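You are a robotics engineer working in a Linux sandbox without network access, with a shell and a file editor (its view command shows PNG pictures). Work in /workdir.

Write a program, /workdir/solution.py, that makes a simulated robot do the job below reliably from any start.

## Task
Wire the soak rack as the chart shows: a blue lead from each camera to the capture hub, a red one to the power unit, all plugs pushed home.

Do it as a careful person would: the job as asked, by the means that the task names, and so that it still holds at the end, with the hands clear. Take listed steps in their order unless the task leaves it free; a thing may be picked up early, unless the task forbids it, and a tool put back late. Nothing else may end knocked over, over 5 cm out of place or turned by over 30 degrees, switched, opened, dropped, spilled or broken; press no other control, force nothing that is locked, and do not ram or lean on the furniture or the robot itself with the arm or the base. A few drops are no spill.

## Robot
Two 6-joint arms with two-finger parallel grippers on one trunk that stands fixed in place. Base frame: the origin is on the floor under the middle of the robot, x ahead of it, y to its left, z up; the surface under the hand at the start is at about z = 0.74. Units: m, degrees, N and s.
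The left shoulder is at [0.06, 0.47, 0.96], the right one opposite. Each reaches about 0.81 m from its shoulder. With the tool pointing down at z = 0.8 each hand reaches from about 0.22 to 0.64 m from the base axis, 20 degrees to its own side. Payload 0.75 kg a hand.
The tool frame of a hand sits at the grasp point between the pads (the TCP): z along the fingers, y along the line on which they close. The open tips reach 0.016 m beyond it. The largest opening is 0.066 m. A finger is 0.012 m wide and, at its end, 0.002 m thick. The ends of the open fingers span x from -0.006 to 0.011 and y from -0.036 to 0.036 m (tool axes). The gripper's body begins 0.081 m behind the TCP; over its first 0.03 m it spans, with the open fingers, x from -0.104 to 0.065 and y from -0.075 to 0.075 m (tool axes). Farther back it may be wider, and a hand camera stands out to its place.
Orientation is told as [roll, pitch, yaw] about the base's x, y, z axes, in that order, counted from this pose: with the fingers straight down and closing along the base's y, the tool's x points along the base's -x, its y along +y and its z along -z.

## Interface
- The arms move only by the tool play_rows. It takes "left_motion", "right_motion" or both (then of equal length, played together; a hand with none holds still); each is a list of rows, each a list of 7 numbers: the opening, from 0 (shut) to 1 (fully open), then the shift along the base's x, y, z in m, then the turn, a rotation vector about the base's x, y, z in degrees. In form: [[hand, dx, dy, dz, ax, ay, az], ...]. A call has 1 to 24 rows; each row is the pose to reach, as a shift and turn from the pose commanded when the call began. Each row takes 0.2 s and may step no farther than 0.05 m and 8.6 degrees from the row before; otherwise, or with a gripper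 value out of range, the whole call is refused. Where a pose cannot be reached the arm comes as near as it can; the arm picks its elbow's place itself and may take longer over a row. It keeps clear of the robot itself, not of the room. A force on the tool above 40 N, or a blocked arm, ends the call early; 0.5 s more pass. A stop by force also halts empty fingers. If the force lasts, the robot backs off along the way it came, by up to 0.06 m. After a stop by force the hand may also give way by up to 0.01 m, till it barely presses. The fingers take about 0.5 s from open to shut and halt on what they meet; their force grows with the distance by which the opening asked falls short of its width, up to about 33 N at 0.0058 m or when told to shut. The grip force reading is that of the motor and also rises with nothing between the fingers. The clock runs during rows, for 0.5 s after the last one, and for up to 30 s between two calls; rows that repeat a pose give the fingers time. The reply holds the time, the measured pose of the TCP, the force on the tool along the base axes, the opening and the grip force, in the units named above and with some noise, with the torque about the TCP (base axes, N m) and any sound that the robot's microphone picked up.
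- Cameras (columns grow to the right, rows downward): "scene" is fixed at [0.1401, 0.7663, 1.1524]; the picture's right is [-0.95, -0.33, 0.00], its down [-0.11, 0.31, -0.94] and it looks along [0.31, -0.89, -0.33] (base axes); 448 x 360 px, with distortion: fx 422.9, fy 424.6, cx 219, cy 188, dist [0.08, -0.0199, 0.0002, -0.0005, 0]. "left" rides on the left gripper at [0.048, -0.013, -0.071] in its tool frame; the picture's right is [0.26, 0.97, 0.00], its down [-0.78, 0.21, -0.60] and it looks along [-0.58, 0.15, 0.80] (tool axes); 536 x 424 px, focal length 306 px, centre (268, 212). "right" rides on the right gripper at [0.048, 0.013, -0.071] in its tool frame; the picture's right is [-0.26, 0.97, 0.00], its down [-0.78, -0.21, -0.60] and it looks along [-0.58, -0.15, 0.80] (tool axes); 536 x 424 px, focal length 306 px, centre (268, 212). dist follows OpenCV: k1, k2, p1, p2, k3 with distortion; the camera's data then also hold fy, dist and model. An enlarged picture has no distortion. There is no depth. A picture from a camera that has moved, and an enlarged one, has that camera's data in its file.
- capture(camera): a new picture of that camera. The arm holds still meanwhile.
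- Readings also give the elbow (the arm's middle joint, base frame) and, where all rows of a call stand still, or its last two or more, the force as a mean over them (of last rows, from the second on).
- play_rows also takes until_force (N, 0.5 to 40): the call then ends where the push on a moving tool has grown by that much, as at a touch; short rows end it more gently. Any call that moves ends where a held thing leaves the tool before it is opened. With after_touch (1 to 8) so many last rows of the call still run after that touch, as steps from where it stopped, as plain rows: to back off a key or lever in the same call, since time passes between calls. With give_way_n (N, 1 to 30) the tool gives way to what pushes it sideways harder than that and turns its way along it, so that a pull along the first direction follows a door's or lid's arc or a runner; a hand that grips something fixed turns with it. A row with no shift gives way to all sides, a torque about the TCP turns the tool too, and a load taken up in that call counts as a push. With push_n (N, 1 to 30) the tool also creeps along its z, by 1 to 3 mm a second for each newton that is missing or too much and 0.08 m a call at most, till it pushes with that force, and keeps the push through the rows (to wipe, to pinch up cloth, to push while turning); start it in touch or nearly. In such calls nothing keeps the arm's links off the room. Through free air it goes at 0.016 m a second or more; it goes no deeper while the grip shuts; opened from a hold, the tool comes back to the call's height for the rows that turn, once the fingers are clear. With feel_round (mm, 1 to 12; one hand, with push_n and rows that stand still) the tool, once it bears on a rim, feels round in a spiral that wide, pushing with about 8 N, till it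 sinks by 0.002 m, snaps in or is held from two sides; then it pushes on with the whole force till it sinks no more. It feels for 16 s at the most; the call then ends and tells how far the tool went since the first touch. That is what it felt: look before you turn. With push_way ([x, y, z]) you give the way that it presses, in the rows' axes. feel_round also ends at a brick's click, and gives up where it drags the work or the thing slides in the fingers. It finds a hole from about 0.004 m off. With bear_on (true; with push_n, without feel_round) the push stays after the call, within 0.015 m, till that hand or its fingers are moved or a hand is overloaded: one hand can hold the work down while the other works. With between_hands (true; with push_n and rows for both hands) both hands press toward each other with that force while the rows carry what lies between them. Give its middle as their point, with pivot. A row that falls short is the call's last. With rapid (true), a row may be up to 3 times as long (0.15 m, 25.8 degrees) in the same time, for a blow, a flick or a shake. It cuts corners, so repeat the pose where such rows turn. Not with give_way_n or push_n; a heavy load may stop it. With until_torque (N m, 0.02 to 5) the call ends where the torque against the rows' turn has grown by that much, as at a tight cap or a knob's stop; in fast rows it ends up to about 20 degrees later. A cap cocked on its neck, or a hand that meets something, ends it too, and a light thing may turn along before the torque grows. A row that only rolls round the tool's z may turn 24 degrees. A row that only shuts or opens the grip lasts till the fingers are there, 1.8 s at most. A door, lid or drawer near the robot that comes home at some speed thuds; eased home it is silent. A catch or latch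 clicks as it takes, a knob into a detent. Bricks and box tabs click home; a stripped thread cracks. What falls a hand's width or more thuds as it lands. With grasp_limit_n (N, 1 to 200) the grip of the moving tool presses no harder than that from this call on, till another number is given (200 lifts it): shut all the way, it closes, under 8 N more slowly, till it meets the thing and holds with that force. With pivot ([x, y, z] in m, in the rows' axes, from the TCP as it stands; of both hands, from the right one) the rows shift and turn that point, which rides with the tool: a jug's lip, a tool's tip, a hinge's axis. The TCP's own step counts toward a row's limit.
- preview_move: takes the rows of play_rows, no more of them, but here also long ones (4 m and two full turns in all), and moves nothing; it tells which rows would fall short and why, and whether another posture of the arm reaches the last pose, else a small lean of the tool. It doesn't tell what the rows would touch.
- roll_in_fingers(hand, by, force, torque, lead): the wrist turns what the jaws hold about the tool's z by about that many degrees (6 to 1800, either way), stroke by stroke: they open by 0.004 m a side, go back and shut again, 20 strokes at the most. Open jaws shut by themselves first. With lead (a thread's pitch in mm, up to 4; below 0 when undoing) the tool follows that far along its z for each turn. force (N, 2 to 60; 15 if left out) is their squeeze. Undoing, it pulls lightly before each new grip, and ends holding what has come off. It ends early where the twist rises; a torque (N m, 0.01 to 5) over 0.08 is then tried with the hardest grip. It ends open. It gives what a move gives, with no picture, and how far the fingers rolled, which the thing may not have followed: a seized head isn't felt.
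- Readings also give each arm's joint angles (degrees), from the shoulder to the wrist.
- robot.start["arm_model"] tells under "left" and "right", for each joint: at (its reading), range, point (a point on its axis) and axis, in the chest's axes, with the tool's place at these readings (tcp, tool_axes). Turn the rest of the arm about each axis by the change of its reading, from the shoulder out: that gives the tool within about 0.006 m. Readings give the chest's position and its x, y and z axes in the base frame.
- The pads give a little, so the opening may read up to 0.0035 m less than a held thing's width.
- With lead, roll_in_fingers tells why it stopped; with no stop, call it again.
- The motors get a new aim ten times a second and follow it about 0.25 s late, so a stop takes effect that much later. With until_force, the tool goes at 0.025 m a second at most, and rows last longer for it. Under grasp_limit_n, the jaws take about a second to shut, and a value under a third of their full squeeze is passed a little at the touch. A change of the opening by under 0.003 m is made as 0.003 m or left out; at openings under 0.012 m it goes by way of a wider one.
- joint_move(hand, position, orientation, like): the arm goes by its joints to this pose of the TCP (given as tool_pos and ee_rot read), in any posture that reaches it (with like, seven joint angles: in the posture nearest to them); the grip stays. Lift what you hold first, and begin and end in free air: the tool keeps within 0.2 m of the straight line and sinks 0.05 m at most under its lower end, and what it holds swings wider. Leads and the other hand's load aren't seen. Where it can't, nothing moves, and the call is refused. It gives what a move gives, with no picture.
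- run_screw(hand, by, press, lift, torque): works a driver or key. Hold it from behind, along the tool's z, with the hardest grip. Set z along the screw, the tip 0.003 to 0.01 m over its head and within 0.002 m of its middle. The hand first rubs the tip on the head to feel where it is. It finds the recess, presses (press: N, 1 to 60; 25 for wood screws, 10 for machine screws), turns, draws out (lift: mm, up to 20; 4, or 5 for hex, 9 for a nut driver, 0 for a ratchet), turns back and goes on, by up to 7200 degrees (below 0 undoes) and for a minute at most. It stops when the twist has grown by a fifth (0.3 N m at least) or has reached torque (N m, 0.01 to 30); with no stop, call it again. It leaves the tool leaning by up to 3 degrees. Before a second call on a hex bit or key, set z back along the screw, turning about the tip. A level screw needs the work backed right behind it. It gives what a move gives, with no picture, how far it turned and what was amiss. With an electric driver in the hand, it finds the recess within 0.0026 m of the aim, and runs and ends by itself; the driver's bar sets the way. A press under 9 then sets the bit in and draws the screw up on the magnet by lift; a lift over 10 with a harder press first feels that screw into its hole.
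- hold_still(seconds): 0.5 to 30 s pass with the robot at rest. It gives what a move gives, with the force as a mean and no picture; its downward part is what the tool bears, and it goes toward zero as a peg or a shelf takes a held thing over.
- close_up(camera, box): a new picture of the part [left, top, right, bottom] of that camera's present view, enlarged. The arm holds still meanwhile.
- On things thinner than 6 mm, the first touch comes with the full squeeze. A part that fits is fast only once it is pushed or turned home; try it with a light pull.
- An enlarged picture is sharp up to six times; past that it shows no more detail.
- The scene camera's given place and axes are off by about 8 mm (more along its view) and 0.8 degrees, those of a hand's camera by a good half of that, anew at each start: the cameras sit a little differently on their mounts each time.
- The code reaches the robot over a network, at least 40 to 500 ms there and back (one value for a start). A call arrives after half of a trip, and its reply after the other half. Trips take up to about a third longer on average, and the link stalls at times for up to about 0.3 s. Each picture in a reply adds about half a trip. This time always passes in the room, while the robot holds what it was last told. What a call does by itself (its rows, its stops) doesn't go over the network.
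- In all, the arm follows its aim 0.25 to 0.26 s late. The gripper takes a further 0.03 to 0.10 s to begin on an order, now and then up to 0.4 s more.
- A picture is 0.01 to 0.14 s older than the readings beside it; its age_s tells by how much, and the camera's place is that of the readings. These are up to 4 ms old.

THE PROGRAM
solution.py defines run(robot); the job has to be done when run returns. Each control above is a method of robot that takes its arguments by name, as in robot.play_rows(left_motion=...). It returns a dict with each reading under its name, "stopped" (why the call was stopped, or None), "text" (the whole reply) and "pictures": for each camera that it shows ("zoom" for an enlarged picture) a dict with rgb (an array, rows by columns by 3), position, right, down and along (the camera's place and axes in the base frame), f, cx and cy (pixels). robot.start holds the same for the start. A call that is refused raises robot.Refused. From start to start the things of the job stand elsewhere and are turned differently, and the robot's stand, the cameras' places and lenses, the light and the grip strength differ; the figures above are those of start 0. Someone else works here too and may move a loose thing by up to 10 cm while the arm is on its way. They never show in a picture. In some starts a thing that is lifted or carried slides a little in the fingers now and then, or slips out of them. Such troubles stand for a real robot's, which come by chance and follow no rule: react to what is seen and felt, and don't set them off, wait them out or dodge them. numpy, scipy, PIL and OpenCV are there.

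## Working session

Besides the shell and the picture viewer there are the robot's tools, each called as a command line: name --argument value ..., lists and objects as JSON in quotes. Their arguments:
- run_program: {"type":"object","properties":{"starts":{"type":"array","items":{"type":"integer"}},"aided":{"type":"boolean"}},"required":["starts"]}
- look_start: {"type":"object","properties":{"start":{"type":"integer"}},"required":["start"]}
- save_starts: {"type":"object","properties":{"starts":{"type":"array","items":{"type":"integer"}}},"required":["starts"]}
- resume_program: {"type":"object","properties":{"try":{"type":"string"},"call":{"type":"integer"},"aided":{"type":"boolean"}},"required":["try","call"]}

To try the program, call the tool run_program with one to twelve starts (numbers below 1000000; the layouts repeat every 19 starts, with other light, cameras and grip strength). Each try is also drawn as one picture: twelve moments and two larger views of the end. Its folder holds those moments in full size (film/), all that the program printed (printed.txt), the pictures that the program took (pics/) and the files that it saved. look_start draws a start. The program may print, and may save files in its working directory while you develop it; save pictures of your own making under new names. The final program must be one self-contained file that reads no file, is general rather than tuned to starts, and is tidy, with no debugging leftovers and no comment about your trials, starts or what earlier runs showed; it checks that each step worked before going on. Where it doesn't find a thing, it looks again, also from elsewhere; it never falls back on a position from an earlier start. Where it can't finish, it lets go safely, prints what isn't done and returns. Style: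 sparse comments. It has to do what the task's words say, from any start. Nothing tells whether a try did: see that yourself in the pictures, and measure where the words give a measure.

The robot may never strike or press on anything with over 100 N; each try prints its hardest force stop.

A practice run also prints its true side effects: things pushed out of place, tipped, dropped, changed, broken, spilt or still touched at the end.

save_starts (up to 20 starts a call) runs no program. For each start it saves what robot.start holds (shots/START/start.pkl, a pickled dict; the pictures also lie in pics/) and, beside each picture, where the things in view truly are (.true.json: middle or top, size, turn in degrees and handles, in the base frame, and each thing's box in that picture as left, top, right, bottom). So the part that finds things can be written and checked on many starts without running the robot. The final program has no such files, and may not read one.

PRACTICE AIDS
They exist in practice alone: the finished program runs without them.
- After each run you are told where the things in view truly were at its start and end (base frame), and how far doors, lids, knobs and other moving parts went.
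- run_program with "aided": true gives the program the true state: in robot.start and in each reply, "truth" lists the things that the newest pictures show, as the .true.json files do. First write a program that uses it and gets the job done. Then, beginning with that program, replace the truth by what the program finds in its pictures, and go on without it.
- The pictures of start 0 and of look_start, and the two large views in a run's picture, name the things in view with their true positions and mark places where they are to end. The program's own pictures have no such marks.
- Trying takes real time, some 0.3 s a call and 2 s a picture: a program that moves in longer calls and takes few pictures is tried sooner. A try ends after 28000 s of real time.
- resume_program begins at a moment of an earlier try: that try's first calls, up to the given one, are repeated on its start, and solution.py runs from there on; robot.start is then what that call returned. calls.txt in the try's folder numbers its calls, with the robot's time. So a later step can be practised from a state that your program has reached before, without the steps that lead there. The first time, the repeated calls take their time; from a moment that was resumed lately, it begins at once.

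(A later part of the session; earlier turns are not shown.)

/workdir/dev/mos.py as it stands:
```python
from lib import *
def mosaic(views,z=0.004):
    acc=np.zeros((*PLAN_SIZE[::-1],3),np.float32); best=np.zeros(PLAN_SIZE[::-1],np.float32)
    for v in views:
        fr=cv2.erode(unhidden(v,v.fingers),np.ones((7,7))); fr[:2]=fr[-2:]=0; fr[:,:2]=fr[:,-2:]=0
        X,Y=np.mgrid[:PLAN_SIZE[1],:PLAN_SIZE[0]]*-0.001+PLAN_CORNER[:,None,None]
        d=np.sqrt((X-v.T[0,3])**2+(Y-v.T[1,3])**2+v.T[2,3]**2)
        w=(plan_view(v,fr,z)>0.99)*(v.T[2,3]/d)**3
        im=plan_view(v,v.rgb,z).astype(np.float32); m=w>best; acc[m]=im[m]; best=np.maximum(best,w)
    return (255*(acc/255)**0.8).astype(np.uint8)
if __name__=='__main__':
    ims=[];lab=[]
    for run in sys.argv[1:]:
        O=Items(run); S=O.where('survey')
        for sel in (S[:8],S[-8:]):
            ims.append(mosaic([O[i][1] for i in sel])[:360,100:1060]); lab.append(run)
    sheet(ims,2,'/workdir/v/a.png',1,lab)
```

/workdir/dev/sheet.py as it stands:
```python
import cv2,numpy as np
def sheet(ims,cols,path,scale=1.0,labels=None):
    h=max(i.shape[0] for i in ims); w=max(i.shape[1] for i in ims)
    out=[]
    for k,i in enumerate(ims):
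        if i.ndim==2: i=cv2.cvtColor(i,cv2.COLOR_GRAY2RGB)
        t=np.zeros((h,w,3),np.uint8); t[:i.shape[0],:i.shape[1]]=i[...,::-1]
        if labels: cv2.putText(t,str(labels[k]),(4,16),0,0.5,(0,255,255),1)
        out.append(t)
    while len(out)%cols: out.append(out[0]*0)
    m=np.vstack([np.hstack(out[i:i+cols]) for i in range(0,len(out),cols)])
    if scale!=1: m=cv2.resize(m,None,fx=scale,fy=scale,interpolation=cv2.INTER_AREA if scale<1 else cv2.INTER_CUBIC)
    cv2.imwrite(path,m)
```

```bash
cd /workdir; cat src/p6_plan.py
```

```text
# Planning

GRIP_AT, NECK_AT = -0.0145, -0.037
PITCHES = (-22, -18, -26, -15, -30, -34, -38, -42)
SPAN = 0.33
ROW_X = -0.184  # where plugs wait, behind the bows of the finished cables
LANES = np.arange(-0.40, 0.401, 0.01)
LANE_STEP = 9


class Plug:
    def __init__(self, colour, T):
        self.colour, self.T = colour, T
        self.mate = self.socket = None
        self.name = f"{colour} plug"
        self.seated = False
        self.fumbles = 0

    @property
    def in_socket(self):
        return self.T[2, 3] > 0.025 and self.T[0, 3] > -METAL

    @property
    def on_edge(self):
        return self.colour == "blue" and abs(roll_of(self.T)) > 55

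    def hull(self):
        return apply(self.T, np.vstack(PARTS[self.colour][:2])[::7] * [1, 1.3, 1.4])


def shifted(T, x=0.0, y=0.0, z=0.0):
    return moved(T, np.array([x, y, z]))


def upright(T, roll=0):
    """A plug's pose with another roll."""
    return pose(euler(roll, *angles(T)[1:]), T[:3, 3])


def grasp_pose(T, pitch, along=GRIP_AT, turn=0, roll=0):
    """Takes a plug by its sides, with the fingertips level with its underside."""
    R = euler(roll, 0, heading(T)) @ tool([0, 0, 0], pitch, turn)[:3, :3]
    tip = apply(T, [along, 0, 0])
    tilt = abs(np.sin(np.radians(roll)))
    floor = 0.0008 + 0.014 * tilt if along > -BODY else 0.005 * tilt
    tip = tip + euler(roll, 0, heading(T))[:, 2] * max(-0.0052, floor - tip[2])
    tip[2] += 0.0053 * abs(np.sin(np.radians(pitch)))
    return pose(R, tip - R @ FINGERTIP)


class Hold(NamedTuple):
    """A way to take a plug: which arm, how the hand stands to it, and by its body or its neck."""
    arm: Arm
    pitch: float
    turn: float = 0
    lean: float = 0
    by_neck: bool = False

    def pose(self, T):
        return grasp_pose(T, self.pitch, NECK_AT if self.by_neck else GRIP_AT, self.turn, self.lean)

    def ease(self, T):
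        return self.arm.ease(self.pose(T), 0.006 if self.by_neck else 0.028)

    def fouls(self, T, plugs):
        """Whether the fingers would touch another plug that is in its socket."""
        openings = (0.006, 0.012) if self.by_neck else (0.012, 0.028)
        points = apply(self.pose(T), np.vstack([hand_points(opening) for opening in openings]))
        apart = [(points - plug.T[:3, 3]).T for plug in plugs if plug.in_socket and plug.T is not T]
        return any(((x > -0.04) & (np.abs(y) < 0.01) & (z < 0.008)).any() for x, y, z in apart)


def list_holds(arms, plug, plugs, by_neck, turn=0):
    """The ways to take a plug off the table, the plainest first."""
    if abs(wrap(heading(plug.T) + turn)) > 165:
        return []
    leans = (0, 15, -15, 30, -30) if by_neck else (0,)
    pitches = (0, 12) if by_neck and turn else (-20, -10, -30, 0, -40, 12)
    holds = [Hold(arm, pitch, turn, lean, by_neck) for lean in leans for pitch in pitches for arm in arms]
    return [hold for hold in holds if hold.ease(plug.T) > 3 and not hold.fouls(plug.T, plugs)]


def best_seat(arm, plug, held):
    """Ease and tool pose with the plug home; a round plug may go in with the hand leaning."""
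    seats = []
    for roll in (0, 12, 24) if plug.colour == "red" else (0,):
        seat = plug.socket @ pose(euler(-arm.sign * roll, 0, 0)) @ inverse(held)
        seats.append((min(arm.ease(seat), 14) - 0.05 * roll, seat))
    return max(seats, key=lambda seat: seat[0])


def plan_direct(arms, plug, T):
    """The hold that takes a plug from this pose to its socket, if any."""
    best, plan = 4, None
    for arm, pitch in itertools.product(arms, PITCHES):
        grasp = grasp_pose(T, pitch)
        penalty = 0.15 * abs(pitch - PITCHES[0])
        if 14 - penalty > best and abs(heading(T)) < 155 and arm.ease(grasp) > best + penalty:
            ease = min(arm.ease(grasp), best_seat(arm, plug, inverse(grasp) @ upright(T))[0])
            if ease - penalty > best:
                best, plan = ease - penalty, Hold(arm, pitch)
    return plan


def free_places(arms, plug, clutter, yaws=(0, 25, -25), at_least=0.0):
    """Places to lay a plug, free and near ones first, from where it can go on even if it swings."""
    clear = cv2.distanceTransform((clutter < 0.5).astype(np.uint8), cv2.DIST_L2, 5) * 0.001
    here, places = middle(plug.T), []
    for x, y, yaw in itertools.product(np.arange(-0.125, -0.21, -0.015), np.arange(-0.36, 0.37, 0.015), yaws):
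        T = lying(plug.colour, x, y, yaw)
        way = norm((middle(T) - here)[:2])
        if way < at_least or plug.mate.seated and norm(T[:3, 3] - plug.mate.T[:3, 3]) > SPAN:
            continue
        cells = (PLAN_CORNER - apply(T, [[-0.026, 0, 0], [-0.014, 0, 0], [0.004, 0, 0]])[:, :2]) * 1000
        crowding = max(0, 0.022 - clear[tuple(cells.astype(int).T)].min())
        places.append((20 * crowding + way + 0.001 * abs(yaw), x, y, yaw))
    for swing in (35, 0):
        for _, x, y, yaw in sorted(places):
            sprung = np.clip(heading(plug.T), yaw - 1.5 * swing, yaw + 1.5 * swing)
            if all(plan_direct(arms, plug, lying(plug.colour, x, y, landed))
                   for landed in {sprung, yaw, yaw - swing, yaw + swing}):
                yield lying(plug.colour, x, y, yaw)


def plan_relay(arms, plug, plugs, clutter, neck_first):
    """The hold and the free place that bring a plug into better reach."""
    for by_neck, turn in itertools.product((neck_first, not neck_first), (0, 180)):
        holds = list_holds(arms, plug, plugs, by_neck, turn)
        yaws = np.sign(heading(plug.T)) * np.array([30, 70]) if turn else (0, 25, -25)
        for T in free_places(arms, plug, clutter, yaws, 0.03) if holds else ():
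            for hold in holds:
                if hold.ease(T) > 4:
                    return hold, T
    raise Failed("it lies out of reach")


def pair_up(plugs):
    """Untouched leads lie folded, with their two plugs side by side."""
    def cost(a, b):
        x, y, _ = apply(inverse(a.T), b.T[:3, 3])
        turn = wrap(heading(a.T) - heading(b.T))
        return np.log1p((x / 0.006) ** 2 + ((abs(y) - 0.048) / 0.004) ** 2 + (turn / 8) ** 2)

    def pairings(rest):
        if not rest:
            yield []
        for other in rest[1:]:
            for more in pairings([plug for plug in rest[1:] if plug is not other]):
                yield [(rest[0], other), *more]

    leads = min(pairings(plugs), key=lambda leads: sum(cost(a, b) + cost(b, a) for a, b in leads))
    for a, b in leads:
        a.mate, b.mate = b, a
    return leads


def assign(leads, colour, ports):
    """Gives each lead the camera whose sockets lie nearest, left plug to left socket."""
    box = {"blue": "hub", "red": "power unit"}[colour]
    wires = [sorted([(bay_y(camera, colour), f"camera {camera}"),
                     (port_y(colour, ports[camera]), f"{box} port {ports[camera]}")]) for camera in CAMERAS]
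    leads = [sorted(lead, key=lambda plug: plug.T[1, 3]) for lead in leads]
    costs = [[abs(lane_of(lead) - wire[0][0]) ** 3 + abs(lane_of(lead) - wire[1][0]) ** 3 for wire in wires]
             for lead in leads]
    for i, j in zip(*linear_sum_assignment(costs)):
        for plug, (y, name) in zip(leads[i], wires[j]):
            plug.socket, plug.name = pose(None, [0, y, SOCKET_Z]), f"{colour} plug for {name}"


def work_order(leads, middle_y):
    """The plugs lead by lead: inner leads first, but last those whose slack will loop far back."""
    def rank(lead):
        span = abs(lead[0].socket[1, 3] - lead[1].socket[1, 3])
        return span < 0.2, abs(lane_of(lead) - middle_y)

    def upset(first):
        """A lead's first plug should neither cross over the second nor drag it."""
        y, goal, mate = first.T[1, 3], first.socket[1, 3], first.mate.T[1, 3]
        beyond = np.sign(y - mate) * (goal - mate)
        return 25 * max(0, 0.02 - beyond) + 10 * max(0, beyond - 0.25) + abs(goal - y)

    return [plug for lead in sorted(leads, key=rank) for plug in sorted(lead, key=upset)]


def lane_of(lead, along=0):
    return np.mean([apply(plug.T, [along, 0, 0])[1] for plug in lead])


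def out_of_the_way(plug):
    """Whether a plug lies where no finished cable will come."""
    return plug.T[0, 3] < ROW_X + 0.03 or abs(plug.T[1, 3]) > 0.325


def squeeze(poses, others):
    """How far plugs at the other poses, with their cables, reach into these plugs' finger room."""
    def axis(T, end):
        return T[:2, 3] + np.arange(0, end, -0.01)[:, None] * T[:2, 0]

    return sum(max(0, 0.024 - norm(axis(T, -BODY)[:, None] - axis(other, -0.2), axis=2).min())
               for T in poses for other in others) / 0.024


def lane_poses(lead, y):
    side = np.sign(lead[0].T[1, 3] - lead[1].T[1, 3])
    return [lying(plug.colour, ROW_X, y + aside * side, 0) for plug, aside in zip(lead, (0.023, -0.023))]


def share_lanes(costs):
    """The lane for each lead, a lane's width apart, at the least cost in all."""
    @functools.cache
    def fill(rest, first):
        if not rest or first >= len(LANES):
            return 1e6 * len(rest), ()
        options = [fill(rest, first + 1)]
        for k in rest:
            cost, lanes = fill(rest - {k}, first + LANE_STEP)
            options.append((cost + costs[k][first], ((k, first), *lanes)))
        return min(options)

    return fill(frozenset(range(len(costs))), 0)[1]


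def plan_tidying(leads, done):
    """The next lead to draw back into a lane of its own, as its plugs and their new poses."""
    poses = [[plug.T for plug in lead] for lead in leads]
    blocks = np.array([[squeeze(b, a) * (a is not b) for b in poses] for a in poses])
    costs, stays = [], []
    for k, lead in enumerate(leads):
        hemmed = [T for j in np.flatnonzero(blocks[k] > 0.25) for T in poses[j]]
        move = 1 + ((LANES - lane_of(lead, -0.05)) / 0.05) ** 2
        move += [10 * squeeze(hemmed, lane_poses(lead, y)) for y in LANES]
        here = np.clip(lane_of(lead, min(0, ROW_X - poses[k][0][0, 3])), LANES[0], LANES[-1])
        stay = ((LANES - here) / 0.015) ** 2
        settled = all(map(out_of_the_way, lead)) and not hemmed
        stays.append((stay < move) & (stay < 2) & settled | (done.count(lead) > 2 - settled))
        costs.append(np.where(stays[k], stay, move))
    moves = []
    for k, lane in share_lanes(costs):
        if not stays[k][lane]:
            goals = lane_poses(leads[k], LANES[lane])
            others = [T for other in poses if other is not poses[k] for T in other]
            trouble = 2 * blocks[:, k].sum() + squeeze(goals, others) + squeeze(others, goals)
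            moves.append((round(trouble, 1), 2 * done.count(leads[k]) - LANES[lane], k, goals))
    if not moves:
        return None, []
    _, _, k, goals = min(moves)
    way = np.mean([T[1, 3] for T in goals]) - lane_of(leads[k], ROW_X - poses[k][0][0, 3])
    return leads[k], sorted(zip(leads[k], goals), key=lambda move: -way * move[1][1, 3])


def plan_shift(arms, plug, T, neck_first=False):
    """The hold that takes a plug from where it lies to another pose on the table, if any."""
    for by_neck in (neck_first, not neck_first):
        for margin, hold in itertools.product((8, 3), list_holds(arms, plug, [], by_neck)):
            if min(hold.ease(plug.T), hold.ease(T)) > margin:
                return hold
    return None


def coloured(view):
    return np.maximum(tint(view.smooth, "blue"), tint(view.smooth, "red")) > 0.09


def clutter_map(views, plug):
    """Plan of the table that marks all but the bare mat and this plug; later views count most."""
    clutter = np.zeros(PLAN_SIZE[::-1], np.float32)
    for view in views:
        free = unhidden(view, view.fingers)
        marked = plan_view(view, free * coloured(view) * unhidden(view, [plug.hull()]))
        clutter = np.where(plan_view(view, free) > 0.9, marked, clutter)
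    return clutter


def choose_grip(view, plug, by_neck):
    """Where along a plug and how wide the fingers come down clear of other leads, and how clear."""
    own = [apply(plug.T, part * [1.03, 1.1, 1.15] + [0.0005, 0, 0])
           for part in PARTS[plug.colour][:3 if by_neck else 2]]
    foreign = coloured(view) * unhidden(view, own + view.fingers)
    R = euler(0, 0, heading(plug.T))
    origin = plug.T[:3, 3] + R @ [-0.06, -0.04, -0.001]
    flat = view.flatten(foreign, origin, R[:, 1] / 2000, R[:, 0] / 2000, (161, 161))
    clear = cv2.distanceTransform((flat < 0.5).astype(np.uint8), cv2.DIST_L2, 5) / 2000
    x, y = np.mgrid[:161, :161] / 2000 - np.array([0.06, 0.04])[:, None, None]
    if by_neck:
        best, half, places, gaps = NECK_AT, 0.003, NECK_AT - np.arange(9) / 1000, (0.005, 0.0035, 0.0025)
    else:
        best, half = GRIP_AT, SIZES[plug.colour][0] / 2
        places, gaps = -0.012 - np.arange(13) / 1000, (0.007, 0.005, 0.0035)
    options = []
    for along, gap in itertools.product(places, gaps):
        swept = (np.abs(x - along) < 0.0055) & (np.abs(y) > half + 0.001) & (np.abs(y) < half + gap + 0.0025)
        room = clear[swept].min() - 0.01 * (clear[swept] == 0).mean()
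        options.append((min(room, 0.005) - 0.15 * abs(along - best) + 0.3 * gap,
                        along, 2 * (half + gap), room))
    return max(options)[1:]


def needs_neck(view, plug):
    """Whether a plug is so hemmed in that it had better be drawn out by its neck."""
    body, neck = (choose_grip(view, plug, by_neck)[2] for by_neck in (False, True))
    log('  room', round(body * 1e3, 1), round(neck * 1e3, 1), plug.fumbles)  #D
    return (body < min(-0.001, neck)) != plug.fumbles % 2
```

```bash
cd /workdir; cat src/p7_job.py
```

```text
# The job

CALIBRATION_POSES = (((-0.13, 0.12, 0.13), -15, -35, 0), ((-0.10, 0.15, 0.10), -20, 0, 20),
                     ((-0.11, 0.20, 0.12), -10, -10, -25), ((-0.10, 0.22, 0.10), -5, 35, 0))
SURVEY_PLACES = ((-0.09, 0.36), (-0.20, 0.42), (-0.22, 0.30), (-0.22, 0.17), (-0.22, 0.04), (-0.09, 0.13))
CARRY_Z, HIGH_Z = 0.065, 0.14
TAUT = 0.28
# Aims at a socket, in mm outward and up: a pushing hand drifts toward the robot's middle.
AIMS = ((0.7, 0.3), (0.7, 0.3), (1.8, 0.3), (0.7, 1.5), (-0.5, 0.3), (0.7, -0.9), (2.0, 1.5), (-1.6, 0.3))


class Job:
    def __init__(self, robot):
        self.arms = [Arm(robot, side) for side in ("left", "right")]
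        self.busy = None
        self.plugs = []
        self.carried = None
        self.views = []
        self.mirages = []  # places where cables only look like a plug

    def park(self, arm):
        arm.grip = 1.0
        place = apply(arm.model.base(), [0.32, 0.42 * arm.sign, 0.98])
        arm.go(shifted(arm.T, z=max(0, 0.11 - arm.T[2, 3])), tool(place))

    def call_on(self, arm):
        if self.busy not in (None, arm):
            self.park(self.busy)
        self.busy = arm

    def nearest(self, T):
        return min(self.arms, key=lambda arm: arm.model.stretch(tool(middle(T))))

    # Looking

    def calibrate(self, arm):
        self.call_on(arm)
        for x, y in ((0.38, 0.15), (0.32, 0.22), (0.42, 0.08), (0.30, 0.10)):
            arm.go(tool([x, y * arm.sign, 0.93]))
            picture = arm.robot.capture(camera=arm.side)["pictures"][arm.side]
            if arm.model.find_bench(picture, arm.q):
                break
        else:
            raise Failed("the rack was not found")
        arm.look()
        for place, pitch, yaw, roll in CALIBRATION_POSES:
            goal = tool(np.multiply(place, [1, arm.sign, 1]), pitch, yaw * arm.sign, roll * arm.sign)
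            if arm.ease(goal) > 2:
                arm.go(goal)
                arm.look()
        if len(arm.model.sightings) < 3:
            raise Failed("the labels on the rack were not made out")

    def read_wiring(self):
        """The hub's and the power unit's port for each camera."""
        columns = {}
        for (pitch, y), arm in itertools.product(((-32, 0.10), (-40, 0.16)), self.arms[::-1]):
            for yaw in (15, 3, 27):
                goal = tool([-0.13, y * arm.sign, 0.22], pitch, -yaw * arm.sign)
                if arm.ease(goal) > 2:
                    self.call_on(arm)
                    arm.go(goal)
                    for column, reading in read_chart(arm.look()).items():
                        columns[column] = max(reading, columns.get(column, reading))
                if len(columns) == 3 and min(columns.values())[0] > 0.86:
                    log('chart', columns)  #D
                    return {colour: dict(zip(columns["camera"][1], map(int, columns[colour][1])))
                            for colour in SIZES}
        raise Failed("the chart could not be read")

    def overlook(self, arm, point, distance, yaw=0):
        """A picture of a point from as steeply above as the arm can manage."""
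        for turn, pitch in itertools.product((np.clip(yaw, -40, 40), -25 * arm.sign), range(6, -45, -6)):
            goal = tool(point, pitch, turn) @ pose(None, [0, 0, -distance])
            if arm.ease(goal) > 5:
                self.call_on(arm)
                arm.grip = 1.0
                arm.go(shifted(arm.T, z=max(0, min(0.09, goal[2, 3]) - arm.T[2, 3])), goal)
                self.views = self.views[-30:] + [arm.look()]
                return self.views[-1]
        return None

    def survey(self, aside=0.0):
        views = []
        for arm in sorted(self.arms, key=lambda arm: arm is not self.busy):
            for x, y in SURVEY_PLACES:
                views.append(self.overlook(arm, [x + aside / 2, (y + aside) * arm.sign, 0], 0.19))
                if views[-1]: keep('survey', views[-1])  #D
        return [view for view in views if view]

    def finds(self, views, colour):
        hulls = [plug.hull() for plug in self.plugs if plug.in_socket]
        return distinct([(T, share) for view in views for T, share in find_plugs(view, colour, hulls)
                         if share > 0.88 or all(norm(middle(T) - place) > 0.015 for place in self.mirages)])

    def find_leads(self):
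        views = []
        for aside in (0.0, 0.04, -0.04, 0.02, -0.02):
            views += self.survey(aside)
            found = {colour: self.finds(views, colour) for colour in SIZES}
            log('found', {c: np.array([f[1] for f in found[c]]) for c in found})  #D
            if any(len(finds) > 8 and finds[8][1] > 0.85 for finds in found.values()):
                views = []  # a plug has been moved between two pictures
            elif all(len(finds) >= 8 and finds[7][1] > 0.7 for finds in found.values()):
                break
        if min(map(len, found.values())) < 8:
            raise Failed("not all the plugs were found")
        return {colour: pair_up([Plug(colour, T) for T, _ in finds[:8]])
                for colour, finds in found.items()}

    def track(self, views, reach=0.045):
        """Follows the loose plugs as far as reach in the views; returns the poses found for them."""
        found = {}
        for colour in SIZES:
            loose = [plug for plug in self.plugs if plug.colour == colour and not plug.in_socket]
            finds = self.finds(views, colour)
            if not loose or not finds:
                continue
            ways = np.array([[norm(middle(T) - middle(plug.T)) for T, _ in finds] for plug in loose])
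            allowed = ways < np.where(ways.min(0) < 0.008, 0.008, reach)
            costs = np.sqrt(ways + 0.002) + [0.6 * (1 - share) for _, share in finds]
            for i, j in zip(*linear_sum_assignment(np.where(allowed, costs, 0.9))):
                if allowed[i, j]:
                    found[loose[i]], share = finds[j]
                    if ways[i, j] > 0.015: log('  moved', loose[i].name, fmt(loose[i].T), fmt(finds[j][0]), round(finds[j][1], 2))  #D
                    if share > 0.85 or ways[i, j] > 0.015:
                        loose[i].T = found[loose[i]]
        return found

    def look_closely(self, arm, plug):
        """Finds a loose plug near where it was; returns a close view of it, if it is there."""
        lookers = sorted(self.arms, key=lambda other: other is not arm)
        if not any(self.overlook(looker, middle(plug.T), 0.10, heading(plug.T)) for looker in lookers):
            return None
        keep('over', self.views[-1])  #D
        seen = self.track(self.views[-1:]).get(plug)
        close = self.busy.zoom(middle(plug.T), 2.5)
        guesses = [plug.T] if seen is None or seen is plug.T else [seen, plug.T]
        T, share = max((refit(close, plug.colour, T) for T in (*guesses, turned_round(guesses[0]))),
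                       key=lambda fit: fit[1])
        keep('close', close, colour=plug.colour, T=T); log('  close', fmt(T), round(share, 2), seen is not None)  #D
        taken = any(norm(middle(other.T) - middle(T)) < 0.009 for other in self.plugs if other is not plug)
        if share > (0.7 if seen is None and not plug.in_socket else 0.55) and not taken:
            plug.T = T
            return close
        if share < 0.45:
            self.mirages.append(middle(plug.T))
        if plug.in_socket:
            plug.T = lying(plug.colour, -0.035, plug.T[1, 3], 0)
        return None

    def inspect(self, arm, plug):
        """Finds a loose plug afresh, wherever it has got to; returns a close view of it."""
        close = self.look_closely(arm, plug)
        for aside in (0.0, 0.04):
            views = [] if close else self.survey(aside)
            for _ in range(4):
                if not close and plug in self.track(views, 0.4):
                    close = self.look_closely(arm, plug)
        if not close:
            self.mirages = []
            raise Failed("it was not found")
        return close

    def is_home(self, arm, plug):
        """Looks whether a plug sits right home in its socket."""
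        view = arm.zoom(middle(plug.socket), 2.5)
        T, share = best_fit(view, plug.colour, [shifted(plug.socket, x=x) for x in (0, -0.004, -0.008)],
                            [0.004, 0.001, 0.0003, 0.03, 0.01, 0.05], view.fingers)
        keep('home', view, colour=plug.colour, T=T); log('  home', fmt(inverse(plug.socket) @ T), round(share, 2))  #D
        if share > 0.45:
            plug.T = T
        return share > 0.45 and T[0, 3] > -0.0012

    # Handling

    def check_grip(self, arm, plug, by_neck=False):
        width, slack = (0.0065, 0.0035) if by_neck else (SIZES[plug.colour][int(plug.on_edge)], 0.0015)
        if abs(arm.reading("opening") + 0.0013 - width) > slack:
            raise Failed(f"the fingers closed to {1000 * arm.reading('opening'):.0f} mm")

    def pick(self, plug, hold, close):
        """Takes a plug and draws it back from under any cable; returns its pose in the hand."""
        arm = hold.arm
        along, opening, room = choose_grip(close, plug, hold.by_neck)
        log('  grip', round(along * 1e3), round(opening * 1e3), round(room * 1e3, 1))  #D
        self.call_on(arm)
        grasp = grasp_pose(plug.T, hold.pitch, along, hold.turn, hold.lean)
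        arm.grip = opening / FULL_OPENING
        arm.go(shifted(grasp, z=0.08), shifted(grasp, z=0.028))
        arm.look()
        view = arm.zoom(middle(plug.T))
        T, share = refit(view, plug.colour, plug.T)
        keep('hover', view, colour=plug.colour, T=T); log('  hover', fmt(inverse(plug.T) @ T), round(share, 2))  #D
        plug.fumbles += 1
        if share < 0.5:
            raise Failed("it is no longer where it was")
        plug.T = T
        rolled = plug.colour == "blue" and not hold.by_neck and 12 < abs(roll_of(T)) <= 55
        roll = np.clip(roll_of(T), -30, 30) * rolled
        grasp = grasp_pose(T, hold.pitch, along, hold.turn, hold.lean + roll)
        if room < 0 and not hold.by_neck:  # a fingertip has to stay above a cable
            grasp = shifted(grasp, z=np.clip(0.006 - apply(grasp, FINGERTIP)[2], 0, 0.0025))
        arm.go(shifted(grasp, z=0.014), pace=0.008)
        arm.settle(shifted(grasp, z=0.014), 0.0015, 2)
        arm.go(grasp, pace=0.005)
        arm.settle(grasp, 0.001, 2)
        log('  at', mm(twist(grasp, arm.T)), roll)  #D
        if arm.T[2, 3] > grasp[2, 3] + 0.0035:
            raise Failed("the fingers came down on something")
        held = pose(grasp[:3, :3].T @ upright(T, roll)[:3, :3], (inverse(arm.T) @ T)[:3, 3] * [1, 0, 1])
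        self.carried = plug, held
        arm.set_opening(0)
        arm.slacken()
        log('  closed', arm.reading('opening'))  #D
        self.check_grip(arm, plug, hold.by_neck)
        plug.fumbles = 0
        back = -T[:3, 0] * [1, 1, 0] * (0.03 if room < 0.008 or T[0, 3] > -0.05 else 0)
        rise = [0, 0, 0 if plug.in_socket else 0.004]
        arm.go(moved(grasp, back + rise), moved(grasp, back + [0, 0, 0.028]), pace=0.012)
        if hold.by_neck: keep('neck', arm.look(), colour=plug.colour, T=arm.T @ held)  #D
        return held

    def carry(self, arm, plug, held, goal, height):
        """Crosses to a pose as high up as is asked and as the cable allows, to keep it off the others."""
        start, path = arm.T, []
        for share in np.linspace(0, 1, 5):
            T = moved(start, share * twist(goal, start))
            rear = apply(T @ held, [-BODY, 0, 0])
            level = height
            if plug.mate.seated:
                chord = norm((rear - apply(plug.mate.socket, [-BODY, 0, 0]))[:2])
                level = min(height, max(CARRY_Z, SOCKET_Z + np.sqrt(max(0, TAUT ** 2 - chord ** 2))))
            rises = np.linspace(max(0, level - rear[2]), 0, 5)
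            path.append(shifted(T, z=next((z for z in rises if arm.ease(shifted(T, z=z)) > 0), 0)))
        arm.go(*path, goal, pace=0.02)

    def measure(self, arm, plug, held):
        """Finds how a plug sits in the fingers."""
        self.check_grip(arm, plug)
        hand = arm.look().tool
        view = arm.zoom(middle(hand @ held))
        guesses = [varied(hand @ held, x, z, 0, pitch) for x, z, pitch in
                   itertools.product((0, -0.005, 0.005), (0, -0.003, 0.003), (0, 12, -12, 24, -24))]
        T, share = best_fit(view, plug.colour, guesses, [0.003, 0.001, 0.003, 0.02, 0.15, 0.015],
                            view.fingers[:1])
        keep('held', view, colour=plug.colour, T=T); log('  held', fmt(inverse(hand @ held) @ T), round(share, 2), 'labels', arm.view.labels, 'play', np.degrees(arm.model.play), 'tip in plug', apply(inverse(T) @ hand, FINGERTIP) * 1e3)  #D
        if share < 0.55:
            raise Failed("it could not be made out in the fingers")
        self.carried = plug, inverse(hand) @ T
        return self.carried[1]

    def line_up(self, arm, plug, held):
        """Brings a plug in front of its socket; returns its pose in the hand and the tool's seat."""
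        seat = best_seat(arm, plug, held)[1]
        for _ in range(4):
            arm.go(shifted(seat, x=-METAL - 0.022), pace=0.012)
            arm.lean([1, 0, 0])
            arm.go(shifted(seat, x=-METAL - 0.016), pace=0.004, steady=True)
            held = self.measure(arm, plug, held)
            ease, seat = best_seat(arm, plug, held)
            if ease < 1 or apply(seat, FINGERTIP)[0] > -0.007:
                raise Failed("it sits badly in the fingers")
            error = twist(seat, arm.T)
            log('  lined', mm(error), round(ease))  #D
            if norm(error[1:3]) < 0.004 and norm(error[3:]) < 0.06:
                break
        return held, seat

    def insert(self, arm, plug, held):
        above = shifted(best_seat(arm, plug, held)[1], z=CARRY_Z - SOCKET_Z)
        self.carry(arm, plug, held, shifted(above, x=-0.05), HIGH_Z if plug.mate.seated else 0.085)
        arm.go(shifted(above, x=-0.036), pace=0.02)
        for outward, up in AIMS:
            self.check_grip(arm, plug)
            held, seat = self.line_up(arm, plug, held)
            if self.push_home(arm, held, shifted(seat, -METAL, arm.sign * outward / 1000, up / 1000)):
                return
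        raise Failed("it did not go into its socket")

    def push_home(self, arm, held, mouth):
        def tip():
            return apply(arm.T @ held, [METAL, 0, 0]) - apply(mouth @ held, [METAL, 0, 0])

        for depth in (-0.011, -0.007, -0.004, -0.0015, 0.001, 0.003):
            arm.go(shifted(mouth, x=depth), pace=0.003, steady=True)
            log('    step', tip() * 1e3, arm.reading('ft_force'))  #D
        arm.snapped, way = False, arm.way
        # The harder the push, the less is spent on friction, which counts toward the force limit.
        for force, lean in ((3, 1), (6.5, 1), (10, 0.7), (14, 0.4), (17, 0.2), (20, 0), (23, 0)):
            goal = moved(mouth, tip() + [0.0025, 0, 0])
            arm.way = way * lean
            try:
                arm.press(goal, force, apply(goal @ held, [METAL, 0, 0]))
            except Failed:  # at the robot's force limit the plug is either home or on the rim
                break
            log('    push', force, tip() * 1e3, mm(twist(goal, arm.T))[3:], arm.reading('ft_force'), arm.snapped)  #D
            if (arm.snapped or force >= 10 and tip()[0] < 0.004 or tip()[0] > METAL + 0.004
                    or norm(arm.reading("ft_force")) > 36):
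                break
        depth = tip()[0]
        arm.trim = np.zeros(6)
        arm.slacken()
        log('    slack', tip() * 1e3)  #D
        return depth > METAL - (0.003 if arm.snapped else 0.0005)

    def let_go(self, arm, plug):
        arm.set_opening(max(arm.reading("opening"), SIZES[plug.colour][0]) + 0.008)
        self.carried = None
        start = arm.T
        arm.go(start @ pose(None, [0, 0, -0.025]), pace=0.008)
        arm.grip = 0.7
        arm.go(start @ pose(None, [0, 0, -0.06]), pace=0.015)

    def put_down(self, arm, plug, held, T, height=CARRY_Z):
        goal = shifted(T @ inverse(held), z=0.001)
        goal = shifted(goal, z=max(0, 0.005 - apply(goal, FINGERTIP)[2]))
        self.carry(arm, plug, held, shifted(goal, z=0.015), height)
        arm.go(goal, pace=0.005)
        arm.settle(goal, 0.0015, 2)
        plug.T = T
        self.let_go(arm, plug)

    def advance(self, plug):
        """Plugs a plug in, or else lays it where it can be taken better."""
        hold = plan_direct(self.arms, plug, plug.T)
        close = self.inspect(hold.arm if hold else self.nearest(plug.T), plug)
        cramped = not plug.in_socket and needs_neck(close, plug)
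        hold = not cramped and not plug.on_edge and plan_direct(self.arms, plug, plug.T)
        log('  plan', hold and (hold.arm.side, hold.pitch))  #D
        if hold and (plug.in_socket or not hold.fouls(plug.T, self.plugs)):
            self.insert(hold.arm, plug, self.pick(plug, hold, close))
            self.let_go(hold.arm, plug)
            plug.T = plug.socket
            hold.arm.look()
            plug.seated = self.is_home(hold.arm, plug)
            if not plug.seated:
                raise Failed("it is not right home")
            return
        hold, T = plan_relay(self.arms, plug, self.plugs, clutter_map(self.views, plug), cramped)
        self.overlook(hold.arm, middle(T), 0.15)
        hold, T = plan_relay(self.arms, plug, self.plugs, clutter_map(self.views, plug), cramped)
        log('  relay', hold.arm.side, *hold[1:], fmt(T))  #D
        self.put_down(hold.arm, plug, self.pick(plug, hold, close), T, HIGH_Z if plug.mate.seated else CARRY_Z)

    def shift(self, plug, T):
        """Moves a loose plug to another pose on the table."""
        arms = sorted(self.arms, key=lambda arm: arm is not self.busy)
        hold = plan_shift(arms, plug, T)
        close = self.inspect(hold.arm if hold else self.nearest(plug.T), plug)
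        if norm(middle(plug.T) - middle(T)) > 0.012 or abs(heading(plug.T)) > 20:
            hold = plan_shift(arms, plug, T, needs_neck(close, plug))
            if not hold:
                raise Failed("it lies out of reach")
            log('  hold', hold.arm.side, *hold[1:])  #D
            self.put_down(hold.arm, plug, self.pick(plug, hold, close), T, 0.035)

    def tidy(self, leads):
        """Draws the loose leads back side by side, so that no finished cable will lie on a plug."""
        done = []
        while True:
            lead, moves = plan_tidying(leads, done)
            if not lead:
                self.track(self.survey(), 0.4)
                lead, moves = plan_tidying(leads, done)
            if not lead:
                return
            done.append(lead)
            for plug, T in moves:
                log('== tidy', plug.name, fmt(plug.T), fmt(T), 't', self.busy.reply['time'], 'pic', len(OUT))  #D
                self.attempt(self.shift, plug, T)
            view = self.overlook(self.busy, [ROW_X + 0.02, lane_of(lead), 0], 0.15)
            if view: keep('after', view)  #D
            self.track([view] if view else [])

    def lay_aside(self, arm, plug, held):
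        """Lays a held plug on a free place."""
        x, _, z = middle(arm.T @ held)
        back = shifted(arm.T, x=min(0, -0.075 - x))
        arm.go(back, shifted(back, z=max(0, CARRY_Z - z)), pace=0.012)
        plug.T = arm.T @ held
        for T in free_places(self.arms, plug, clutter_map(self.views + [arm.look()], plug)):
            for tilt in (0, 10, -10, 20, -20):
                if arm.ease(varied(T, pitch=tilt) @ inverse(held)) > 2:
                    return self.put_down(arm, plug, held, varied(T, z=0.0003 * abs(tilt), pitch=tilt))
        self.put_down(arm, plug, held, lying(plug.colour, *middle(plug.T)[:2], heading(plug.T)))

    def recover(self):
        """Lays down whatever is held and lifts the hand clear."""
        arm = self.busy
        for _ in range(3):
            try:
                if self.carried:
                    plug, held = self.carried
                    T = arm.T @ held
                    if T[2, 3] > 0.014 and arm.reading("opening") > 0.002:
                        self.lay_aside(arm, plug, held)
                    else:
                        plug.T = lying(plug.colour, *middle(T)[:2], heading(T))
                        self.let_go(arm, plug)
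                arm.go(shifted(arm.T, x=-0.005, z=max(0, 0.09 - arm.T[2, 3])), pace=0.015)
                return
            except Failed as trouble:
                print("While letting go:", trouble)
        self.carried = None
        arm.set_opening(0.03)

    def attempt(self, step, plug, *more):
        try:
            step(plug, *more)
        except Failed as trouble:
            print(f"Trouble with the {plug.name}: {trouble}")
            log('  FAILED', trouble)  #D
            self.recover()
            count_failure()  #D

    def wire(self, plug):
        for _ in range(6):
            if not plug.seated:
                log('==', plug.name, fmt(plug.T), 't', self.busy.reply['time'], 'pic', len(OUT))  #D
                self.attempt(self.advance, plug)
            if any(arm.popped for arm in self.arms):
                self.review()

    def review(self):
        """Looks at every plug that has been pushed home."""
        for arm in self.arms:
            arm.popped = False
        for plug in sorted(self.plugs, key=lambda plug: plug.socket[1, 3] * self.busy.sign, reverse=True):
            arm = self.nearest(plug.socket)
            if plug.seated and self.overlook(arm, middle(plug.socket), 0.08):
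                plug.seated = self.is_home(arm, plug)

    def do(self):
        for arm in self.arms:
            self.park(arm)
        for arm in self.arms:
            self.calibrate(arm)
        wiring = self.read_wiring()
        leads = self.find_leads()
        both = leads["blue"] + leads["red"]
        self.plugs = [plug for lead in both for plug in lead]
        keep('mark', self.views[-1])  #D
        self.tidy(both)
        keep('mark', self.views[-1])  #D
        for colour in SIZES:
            assign(leads[colour], colour, wiring[colour])
        self.plugs = work_order(both, self.busy.model.base()[1, 3])
        for p in self.plugs: log(p.name, fmt(p.T), round(p.socket[1, 3], 3))  #D
        for _ in range(3):
            for plug in self.plugs:
                self.wire(plug)
            self.review()
            if all(plug.seated for plug in self.plugs):
                break


def run(robot):
    job = Job(robot)
    try:
        job.do()
    except (Failed, robot.Refused) as trouble:
        print("Stopping:", trouble)
        job.recover()
    except Enough: print('enough')  #D
    finally: dump()  #D
    if job.views: keep('mark', job.views[-1]); job.survey()  #D
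    dump()  #D
    for arm in job.arms:
        job.park(arm)
    left = [plug.name for plug in job.plugs if not plug.seated] if job.plugs else ["all the wiring"]
    print("Not done: " + ", ".join(left) if left else "All the plugs are home.")
```

```bash
cd /workdir/dev; cat dbg.py split.py show.py mos2.py t37.py; python3 split.py 019_start7 019_start8 019_start10 019_start11 019_start12 019_start15 019_start16 019_start18; ls ../runs/019_start8; df -h /workdir
```

```text
import pickle, time
np.set_printoptions(precision=2,suppress=True,linewidth=220)
def ypr(T):
    R=T[:3,:3]; return np.degrees([np.arctan2(R[2,1],R[2,2]),-np.arcsin(R[2,0]),np.arctan2(R[1,0],R[0,0])])
def fmt(T): return np.r_[T[:3,3]*1e3,ypr(T)].round(1)
def mm(e): return np.asarray(e)*[1e3,1e3,1e3,57.3,57.3,57.3]
def pack(v): return dict(rgb=cv2.imencode('.png',v.rgb)[1].tobytes(),f=v.f,cx=v.centre[0]+.5,cy=v.centre[1]+.5,T=v.T,hidden=v.fingers,tool=v.tool,labels=getattr(v,'labels',-1))
OUT=[]
def keep(tag,v,**kw): OUT.append((tag,pack(v),kw)); return v
def dump(): pickle.dump(OUT,open('out.pkl','wb'))
LOGF=[]
def log(*a):
    if not LOGF: LOGF.append(open('log.txt','w'))
    print(*a,file=LOGF[0],flush=True)
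class Enough(Exception): pass
FAILS=[]
def count_failure():
    FAILS.append(1)
    if len(FAILS)>=12: raise Enough()
import pickle,sys,os
for run in sys.argv[1:]:
    p=f'/workdir/runs/{run}/out.pkl'
    O=pickle.load(open(p,'rb')); d=f'/workdir/runs/{run}/items'; os.makedirs(d,exist_ok=True)
    for i,o in enumerate(O): pickle.dump(o,open(f'{d}/{i:04d}_{o[0].split()[0]}.pkl','wb'))
    print(run,len(O)); del O; os.remove(p)
from lib import *
O=Items(sys.argv[1]); cols=int(sys.argv[2]); sc=float(sys.argv[3]); W=O.where; sel=eval(sys.argv[4]) if len(sys.argv)>4 else range(len(O))
ims=[];lab=[]
for i in sel:
    t,v,kw=O[i]; im=(255*(v.rgb/255.)**0.75).astype(np.uint8)
    if kw.get('T') is not None: draw(v,kw['colour'],kw['T'],im)
    if len(sys.argv)>5:
        for h in v.hidden: cv2.polylines(im,[cv2.convexHull(v.project(h).astype(np.int32))],True,(255,0,255),1)
    ims.append(im[::-1,::-1]); lab.append(f'{i} {t}')
sheet(ims,cols,'/workdir/v/a.png',sc,lab)
from mos import *
ims=[];lab=[]
for run in sys.argv[1:]:
    O=Items(run); S=O.where('survey'); M=O.where('mark')
    for sel in ([i for i in S if i<M[0]],[i for i in S if i<M[1]][-12:],S[-12:]):
        ims.append(mosaic([O[i][1] for i in sel])[90:450,140:1020]); lab.append(run)
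sheet(ims,3,'/workdir/v/a.png',0.75,lab)
from mos import *
O=Items(sys.argv[1]); ims=[];lab=[]
for a in sys.argv[2:]:
    lo,hi=map(int,a.split('-')); V=[O[i][1] for i in range(lo,hi+1) if O.tags[i] in('survey','over')]
    ims.append(mosaic(V)[90:500,140:1020]); lab.append(a)
    for c in SIZES:
        for T,s in distinct([f for v in V for f in find_plugs(v,c)]): print(a,c,fmt(T).round(0),round(s,2))
sheet(ims,2,'/workdir/v/a.png',1,lab)
019_start7 244
019_start8 536
019_start10 200
019_start11 258
019_start12 205
019_start15 194
019_start16 185
019_start18 210
calls.txt
film
film.png
items
log.txt
pics
printed.txt
solution.py
Filesystem      Size  Used Avail Use% Mounted on
/dev/vda        252G  9.2G   72G  12% /
```

```bash
cd /workdir/runs/019_start8; grep -nE "==|FAIL|pop|STOP|relay|moved|heard" log.txt | tail -70; cat printed.txt
```

```text
251:       ['heard: snap']
255:== blue plug for camera C [-169.5  139.7    3.9   -6.4   -0.1    2. ] t 942.3 pic 118
259:  relay left -20 0 0 False [-187.3   50.9    5.     0.    -0.    25. ]
264:== blue plug for camera C [-187.3   50.9    5.     0.    -0.    25. ] t 997.5 pic 121
284:       ['heard: snap']
285:      STOP stopped in row 4 (right hand): the arm was blocked; the commanded pose [-20.9 -17.6  48.6 178.9  37.  179.4] [2.4, 2.7, -1.1]
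289:== red plug for power unit port 3 [-168.7 -166.     5.9   -0.     0.4  -22.1] t 1057.5 pic 126
309:       ['heard: snap']
313:== red plug for camera B [-167.4 -119.1    5.1   -0.4    0.2  -22.6] t 1105.7 pic 132
314:  moved red plug for camera D [-167.6 -308.5    5.6   -0.3    0.2   -4.1] [-193.6 -323.9    5.9   -0.1    0.4  -53.6] 0.68
332:       ['heard: snap']
336:== blue plug for hub port 1 [-167.1  279.7    4.6   -0.2    1.    18.5] t 1155.2 pic 137
354:       ['heard: snap']
358:== blue plug for camera B [-167.4  230.5    3.8   -6.7   -0.2    9.4] t 1205.6 pic 142
376:       ['heard: snap']
380:== red plug for power unit port 4 [-164.2 -263.5    5.7   -0.2   -0.3  -17.5] t 1254.1 pic 147
381:  moved red plug for camera D [-193.6 -323.9    5.9   -0.1    0.4  -53.6] [-167.4 -309.4    5.4    0.2    0.1   -2.6] 1.0
399:       ['heard: snap']
403:== red plug for camera C [-166.3 -223.1    5.2    0.3    0.2  -22.9] t 1301.9 pic 152
404:  moved red plug for camera C [-166.3 -223.1    5.2    0.3    0.2  -22.9] [-152.4 -210.8    5.3    0.3    0.3  -13.3] 1.0
405:  moved red plug for camera D [-167.4 -309.4    5.4    0.2    0.1   -2.6] [-182.7 -312.3    5.9    0.1   -0.1   -2.5] 0.54
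426:       ['heard: snap']
430:== blue plug for camera A [-85.5 332.3   4.8  -0.1   0.5 -22.8] t 1356.5 pic 158
448:       ['heard: snap']
452:== blue plug for hub port 3 [-66.5 376.6   4.2   2.    0.3 -22.6] t 1408.8 pic 163
470:       ['heard: snap']
474:== red plug for camera D [-182.7 -312.3    5.9    0.1   -0.1   -2.5] t 1458.1 pic 168
476:  moved red plug for camera D [-182.7 -312.3    5.9    0.1   -0.1   -2.5] [-146.5 -250.4    6.     0.1    0.   -87. ] 1.0
484:      STOP stopped in row 9 (right hand): the held thing left the tool; the comma [-154.3 -202.8   55.1  179.9   21.9  101. ] [-0.2, -0.1, -0.2]
485:  FAILED the right arm stopped in row 9 (right hand): the held thing left the tool; the commanded pose is now the measured one
487:== red plug for camera D [-149.  -229.6    6.     0.    -0.   -79. ] t 1535.1 pic 185
489:  moved red plug for camera D [-149.  -229.6    6.     0.    -0.   -79. ] [-142.9 -214.8    6.1   -0.     0.6  -83.6] 0.83
491:  FAILED it was not found
492:== red plug for camera D [-142.9 -214.8    6.1   -0.     0.6  -83.6] t 1624.0 pic 213
494:  moved red plug for camera D [-142.9 -214.8    6.1   -0.     0.6  -83.6] [-130.  -233.4    6.    -0.     0.4  -43.4] 0.7
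496:  FAILED it was not found
497:== red plug for camera D [-130.  -233.4    6.    -0.     0.4  -43.4] t 1714.7 pic 241
499:  moved red plug for camera D [-130.  -233.4    6.    -0.     0.4  -43.4] [-139.7 -221.8    6.    -0.1    0.   -48.3] 0.54
501:  moved red plug for camera D [-139.7 -221.8    6.    -0.1    0.   -48.3] [-115.9  -94.6    6.1    0.     0.1  -43.2] 0.56
503:  FAILED it was not found
504:== red plug for camera D [-115.9  -94.6    6.1    0.     0.1  -43.2] t 1815.9 pic 271
506:  moved red plug for camera D [-115.9  -94.6    6.1    0.     0.1  -43.2] [-157.  -200.9    6.    -0.1   -0.1  121.9] 0.58
508:  FAILED it was not found
509:== red plug for camera D [-157.  -200.9    6.    -0.1   -0.1  121.9] t 1913.5 pic 299
511:  moved red plug for camera D [-157.  -200.9    6.    -0.1   -0.1  121.9] [-115.3  -94.8    6.     0.     0.2  -42.7] 0.54
513:  FAILED it was not found
514:== red plug for power unit port 2 [-170.4 -357.     5.7    0.1   -0.   -40.2] t 2011.3 pic 327
532:       ['heard: snap']
551:== red plug for camera D [-115.3  -94.8    6.     0.     0.2  -42.7] t 2100.0 pic 347
553:  moved red plug for camera D [-115.3  -94.8    6.     0.     0.2  -42.7] [-130.5 -233.3    6.    -0.     0.3  -44. ] 0.67
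555:  moved red plug for camera D [-130.5 -233.3    6.    -0.     0.3  -44. ] [-157.7 -198.6    6.    -0.1    0.   119.8] 0.57
557:  FAILED it was not found
558:== red plug for camera D [-157.7 -198.6    6.    -0.1    0.   119.8] t 2204.2 pic 377
560:  moved red plug for camera D [-157.7 -198.6    6.    -0.1    0.   119.8] [-130.4 -233.2    6.    -0.     0.3  -43.6] 0.63
562:  FAILED it was not found
563:== red plug for camera D [-130.4 -233.2    6.    -0.     0.3  -43.6] t 2301.4 pic 405
565:  moved red plug for camera D [-130.4 -233.2    6.    -0.     0.3  -43.6] [-145.8 -193.5    6.    -0.    -0.    97.6] 0.51
567:  moved red plug for camera D [-145.8 -193.5    6.    -0.    -0.    97.6] [-115.6  -94.7    6.1    0.     0.1  -43.2] 0.56
569:  FAILED it was not found
570:== red plug for camera D [-115.6  -94.7    6.1    0.     0.1  -43.2] t 2405.3 pic 435
572:  moved red plug for camera D [-115.6  -94.7    6.1    0.     0.1  -43.2] [-157.8 -198.9    6.    -0.1    0.   120.5] 0.58
574:  FAILED it was not found
575:== red plug for camera D [-157.8 -198.9    6.    -0.1    0.   120.5] t 2503.7 pic 463
577:  moved red plug for camera D [-157.8 -198.9    6.    -0.1    0.   120.5] [-130.6 -233.2    6.    -0.1    0.5  -44. ] 0.59
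579:  moved red plug for camera D [-130.6 -233.2    6.    -0.1    0.5  -44. ] [-115.6  -94.6    6.     0.     0.2  -43. ] 0.51
581:  FAILED it was not found
582:== red plug for camera D [-115.6  -94.6    6.     0.     0.2  -43. ] t 2604.3 pic 493
584:  moved red plug for camera D [-115.6  -94.6    6.     0.     0.2  -43. ] [-134.4 -229.7    6.     0.     0.2  -46.4] 0.55
586:  moved red plug for camera D [-134.4 -229.7    6.     0.     0.2  -46.4] [-143.  -214.8    6.1    0.     0.5  -83.5] 0.82
588:  FAILED it was not found
Trouble with the red plug for camera D: the right arm stopped in row 9 (right hand): the held thing left the tool; the commanded pose is now the measured one
Trouble with the red plug for camera D: it was not found
Trouble with the red plug for camera D: it was not found
Trouble with the red plug for camera D: it was not found
Trouble with the red plug for camera D: it was not found
Trouble with the red plug for camera D: it was not found
Trouble with the red plug for camera D: it was not found
Trouble with the red plug for camera D: it was not found
Trouble with the red plug for camera D: it was not found
Trouble with the red plug for camera D: it was not found
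Trouble with the red plug for camera D: it was not found
Trouble with the red plug for camera D: it was not found
enough
Not done: red plug for camera D
```

```bash
cd /workdir/dev; python3 mos2.py 019_start7 019_start8 019_start10 019_start11 019_start12; cat lib.py mos.py flat.py
```

```text
import sys,glob,pickle,time
sys.path.insert(0,'/workdir/dev')
from sheet import sheet
import numpy as np
np.set_printoptions(precision=2,suppress=True,linewidth=200)
for _f in sorted(glob.glob('/workdir/src/p*.py')): exec(compile(open(_f).read(),_f,'exec'))
def draw(v,colour,T,im=None,col=(255,255,0)):
    im=v.rgb.copy() if im is None else im
    p,n=outline(v,colour,T)
    for x,y in v.project(p):
        if 0<=x<im.shape[1]-1 and 0<=y<im.shape[0]-1: im[int(round(y)),int(round(x))]=col
    return im
def ypr(T):
    R=T[:3,:3]; return np.degrees([np.arctan2(R[2,1],R[2,2]),-np.arcsin(R[2,0]),np.arctan2(R[1,0],R[0,0])])
def fmt(T): return np.r_[T[:3,3]*1e3,ypr(T)]
exec(open('/workdir/dev/dbg.py').read())
def unpack(d):
    v=View(d,d['T']); v.hidden=v.fingers=d['hidden']; v.tool=d.get('tool'); v.labels=d['labels']; return v
def load(run): return [(t,unpack(d),kw) for t,d,kw in pickle.load(open(f'/workdir/runs/{run}/out.pkl','rb'))]
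class Items:
    def __init__(s,run):
        s.files=sorted(glob.glob(f'/workdir/runs/{run}/items/*.pkl')); s.all=None
        if s.files: s.tags=[f.rsplit('_',1)[1][:-4] for f in s.files]
        else: s.all=pickle.load(open(f'/workdir/runs/{run}/out.pkl','rb')); s.tags=[o[0].split()[0] for o in s.all]
    def __len__(s): return len(s.tags)
    def __getitem__(s,i):
        t,d,kw=s.all[i] if s.all else pickle.load(open(s.files[i],'rb'))
        if isinstance(d['rgb'],bytes): d=dict(d,rgb=cv2.imdecode(np.frombuffer(d['rgb'],np.uint8),1))
        return t,unpack(d),kw
    def where(s,*tag): return [i for i,t in enumerate(s.tags) if t in tag]
OLDF=np.array([[x, y, z] for z, xs, ys in ((0.0175, (-0.004, 0.011), (-0.001, 0.005)),(-0.062, (-0.028, 0.034), (-0.002, 0.045))) for x in xs for y in ys])
def old_tool(v):
    a,b=v.hidden; op=norm(a[0]-b[0])+0.002
    f=OLDF+[0,op/2,0]; P=np.vstack([f,f*[1,-1,1]]); Q=np.vstack([a,b])
    U,S,Vt=np.linalg.svd((Q-Q.mean(0)).T@(P-P.mean(0))); R=U@np.diag([1,1,np.linalg.det(U@Vt)])@Vt
    return pose(R,Q.mean(0)-R@P.mean(0)),op
TIGHT=np.array([[x, y, z] for z, xs, ys in ((0.0168, (-0.0035, 0.0095), (0.0, 0.0035)),(-0.055, (-0.017, 0.021), (0.006, 0.033))) for x in xs for y in ys])
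def upgrade(v):
    T,op=old_tool(v); v.tool=T; s=np.sign((inverse(T)@v.T)[1,3])
    v.fingers=[apply(T,(TIGHT+[0,op/2,0])*[1,k,1]) for k in (s,-s)]; v.opening=op; v.side=s
    return v
from lib import *
def mosaic(views,z=0.004):
    acc=np.zeros((*PLAN_SIZE[::-1],3),np.float32); best=np.zeros(PLAN_SIZE[::-1],np.float32)
    for v in views:
        fr=cv2.erode(unhidden(v,v.fingers),np.ones((7,7))); fr[:2]=fr[-2:]=0; fr[:,:2]=fr[:,-2:]=0
        X,Y=np.mgrid[:PLAN_SIZE[1],:PLAN_SIZE[0]]*-0.001+PLAN_CORNER[:,None,None]
        d=np.sqrt((X-v.T[0,3])**2+(Y-v.T[1,3])**2+v.T[2,3]**2)
        w=(plan_view(v,fr,z)>0.99)*(v.T[2,3]/d)**3
        im=plan_view(v,v.rgb,z).astype(np.float32); m=w>best; acc[m]=im[m]; best=np.maximum(best,w)
    return (255*(acc/255)**0.8).astype(np.uint8)
if __name__=='__main__':
    ims=[];lab=[]
    for run in sys.argv[1:]:
        O=Items(run); S=O.where('survey')
        for sel in (S[:8],S[-8:]):
            ims.append(mosaic([O[i][1] for i in sel])[:360,100:1060]); lab.append(run)
    sheet(ims,2,'/workdir/v/a.png',1,lab)
from lib import *
# usage: flat.py run:idx,idx run:idx ...
ims=[];lab=[]
for a in sys.argv[2:]:
    run,sel=a.split(':'); O=Items(run)
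    for i in map(int,sel.split(',')):
        t,v,kw=O[i]; im=(255*(v.rgb/255.)**.75).astype(np.uint8)
        if kw.get('T') is not None: draw(v,kw['colour'],kw['T'],im)
        ims.append(cv2.resize(im[::-1,::-1],None,fx=.72,fy=.72,interpolation=cv2.INTER_AREA)); lab.append(f'{run[9:]}:{i} {t}')
sheet(ims,int(sys.argv[1]),'/workdir/v/a.png',1,lab)
```

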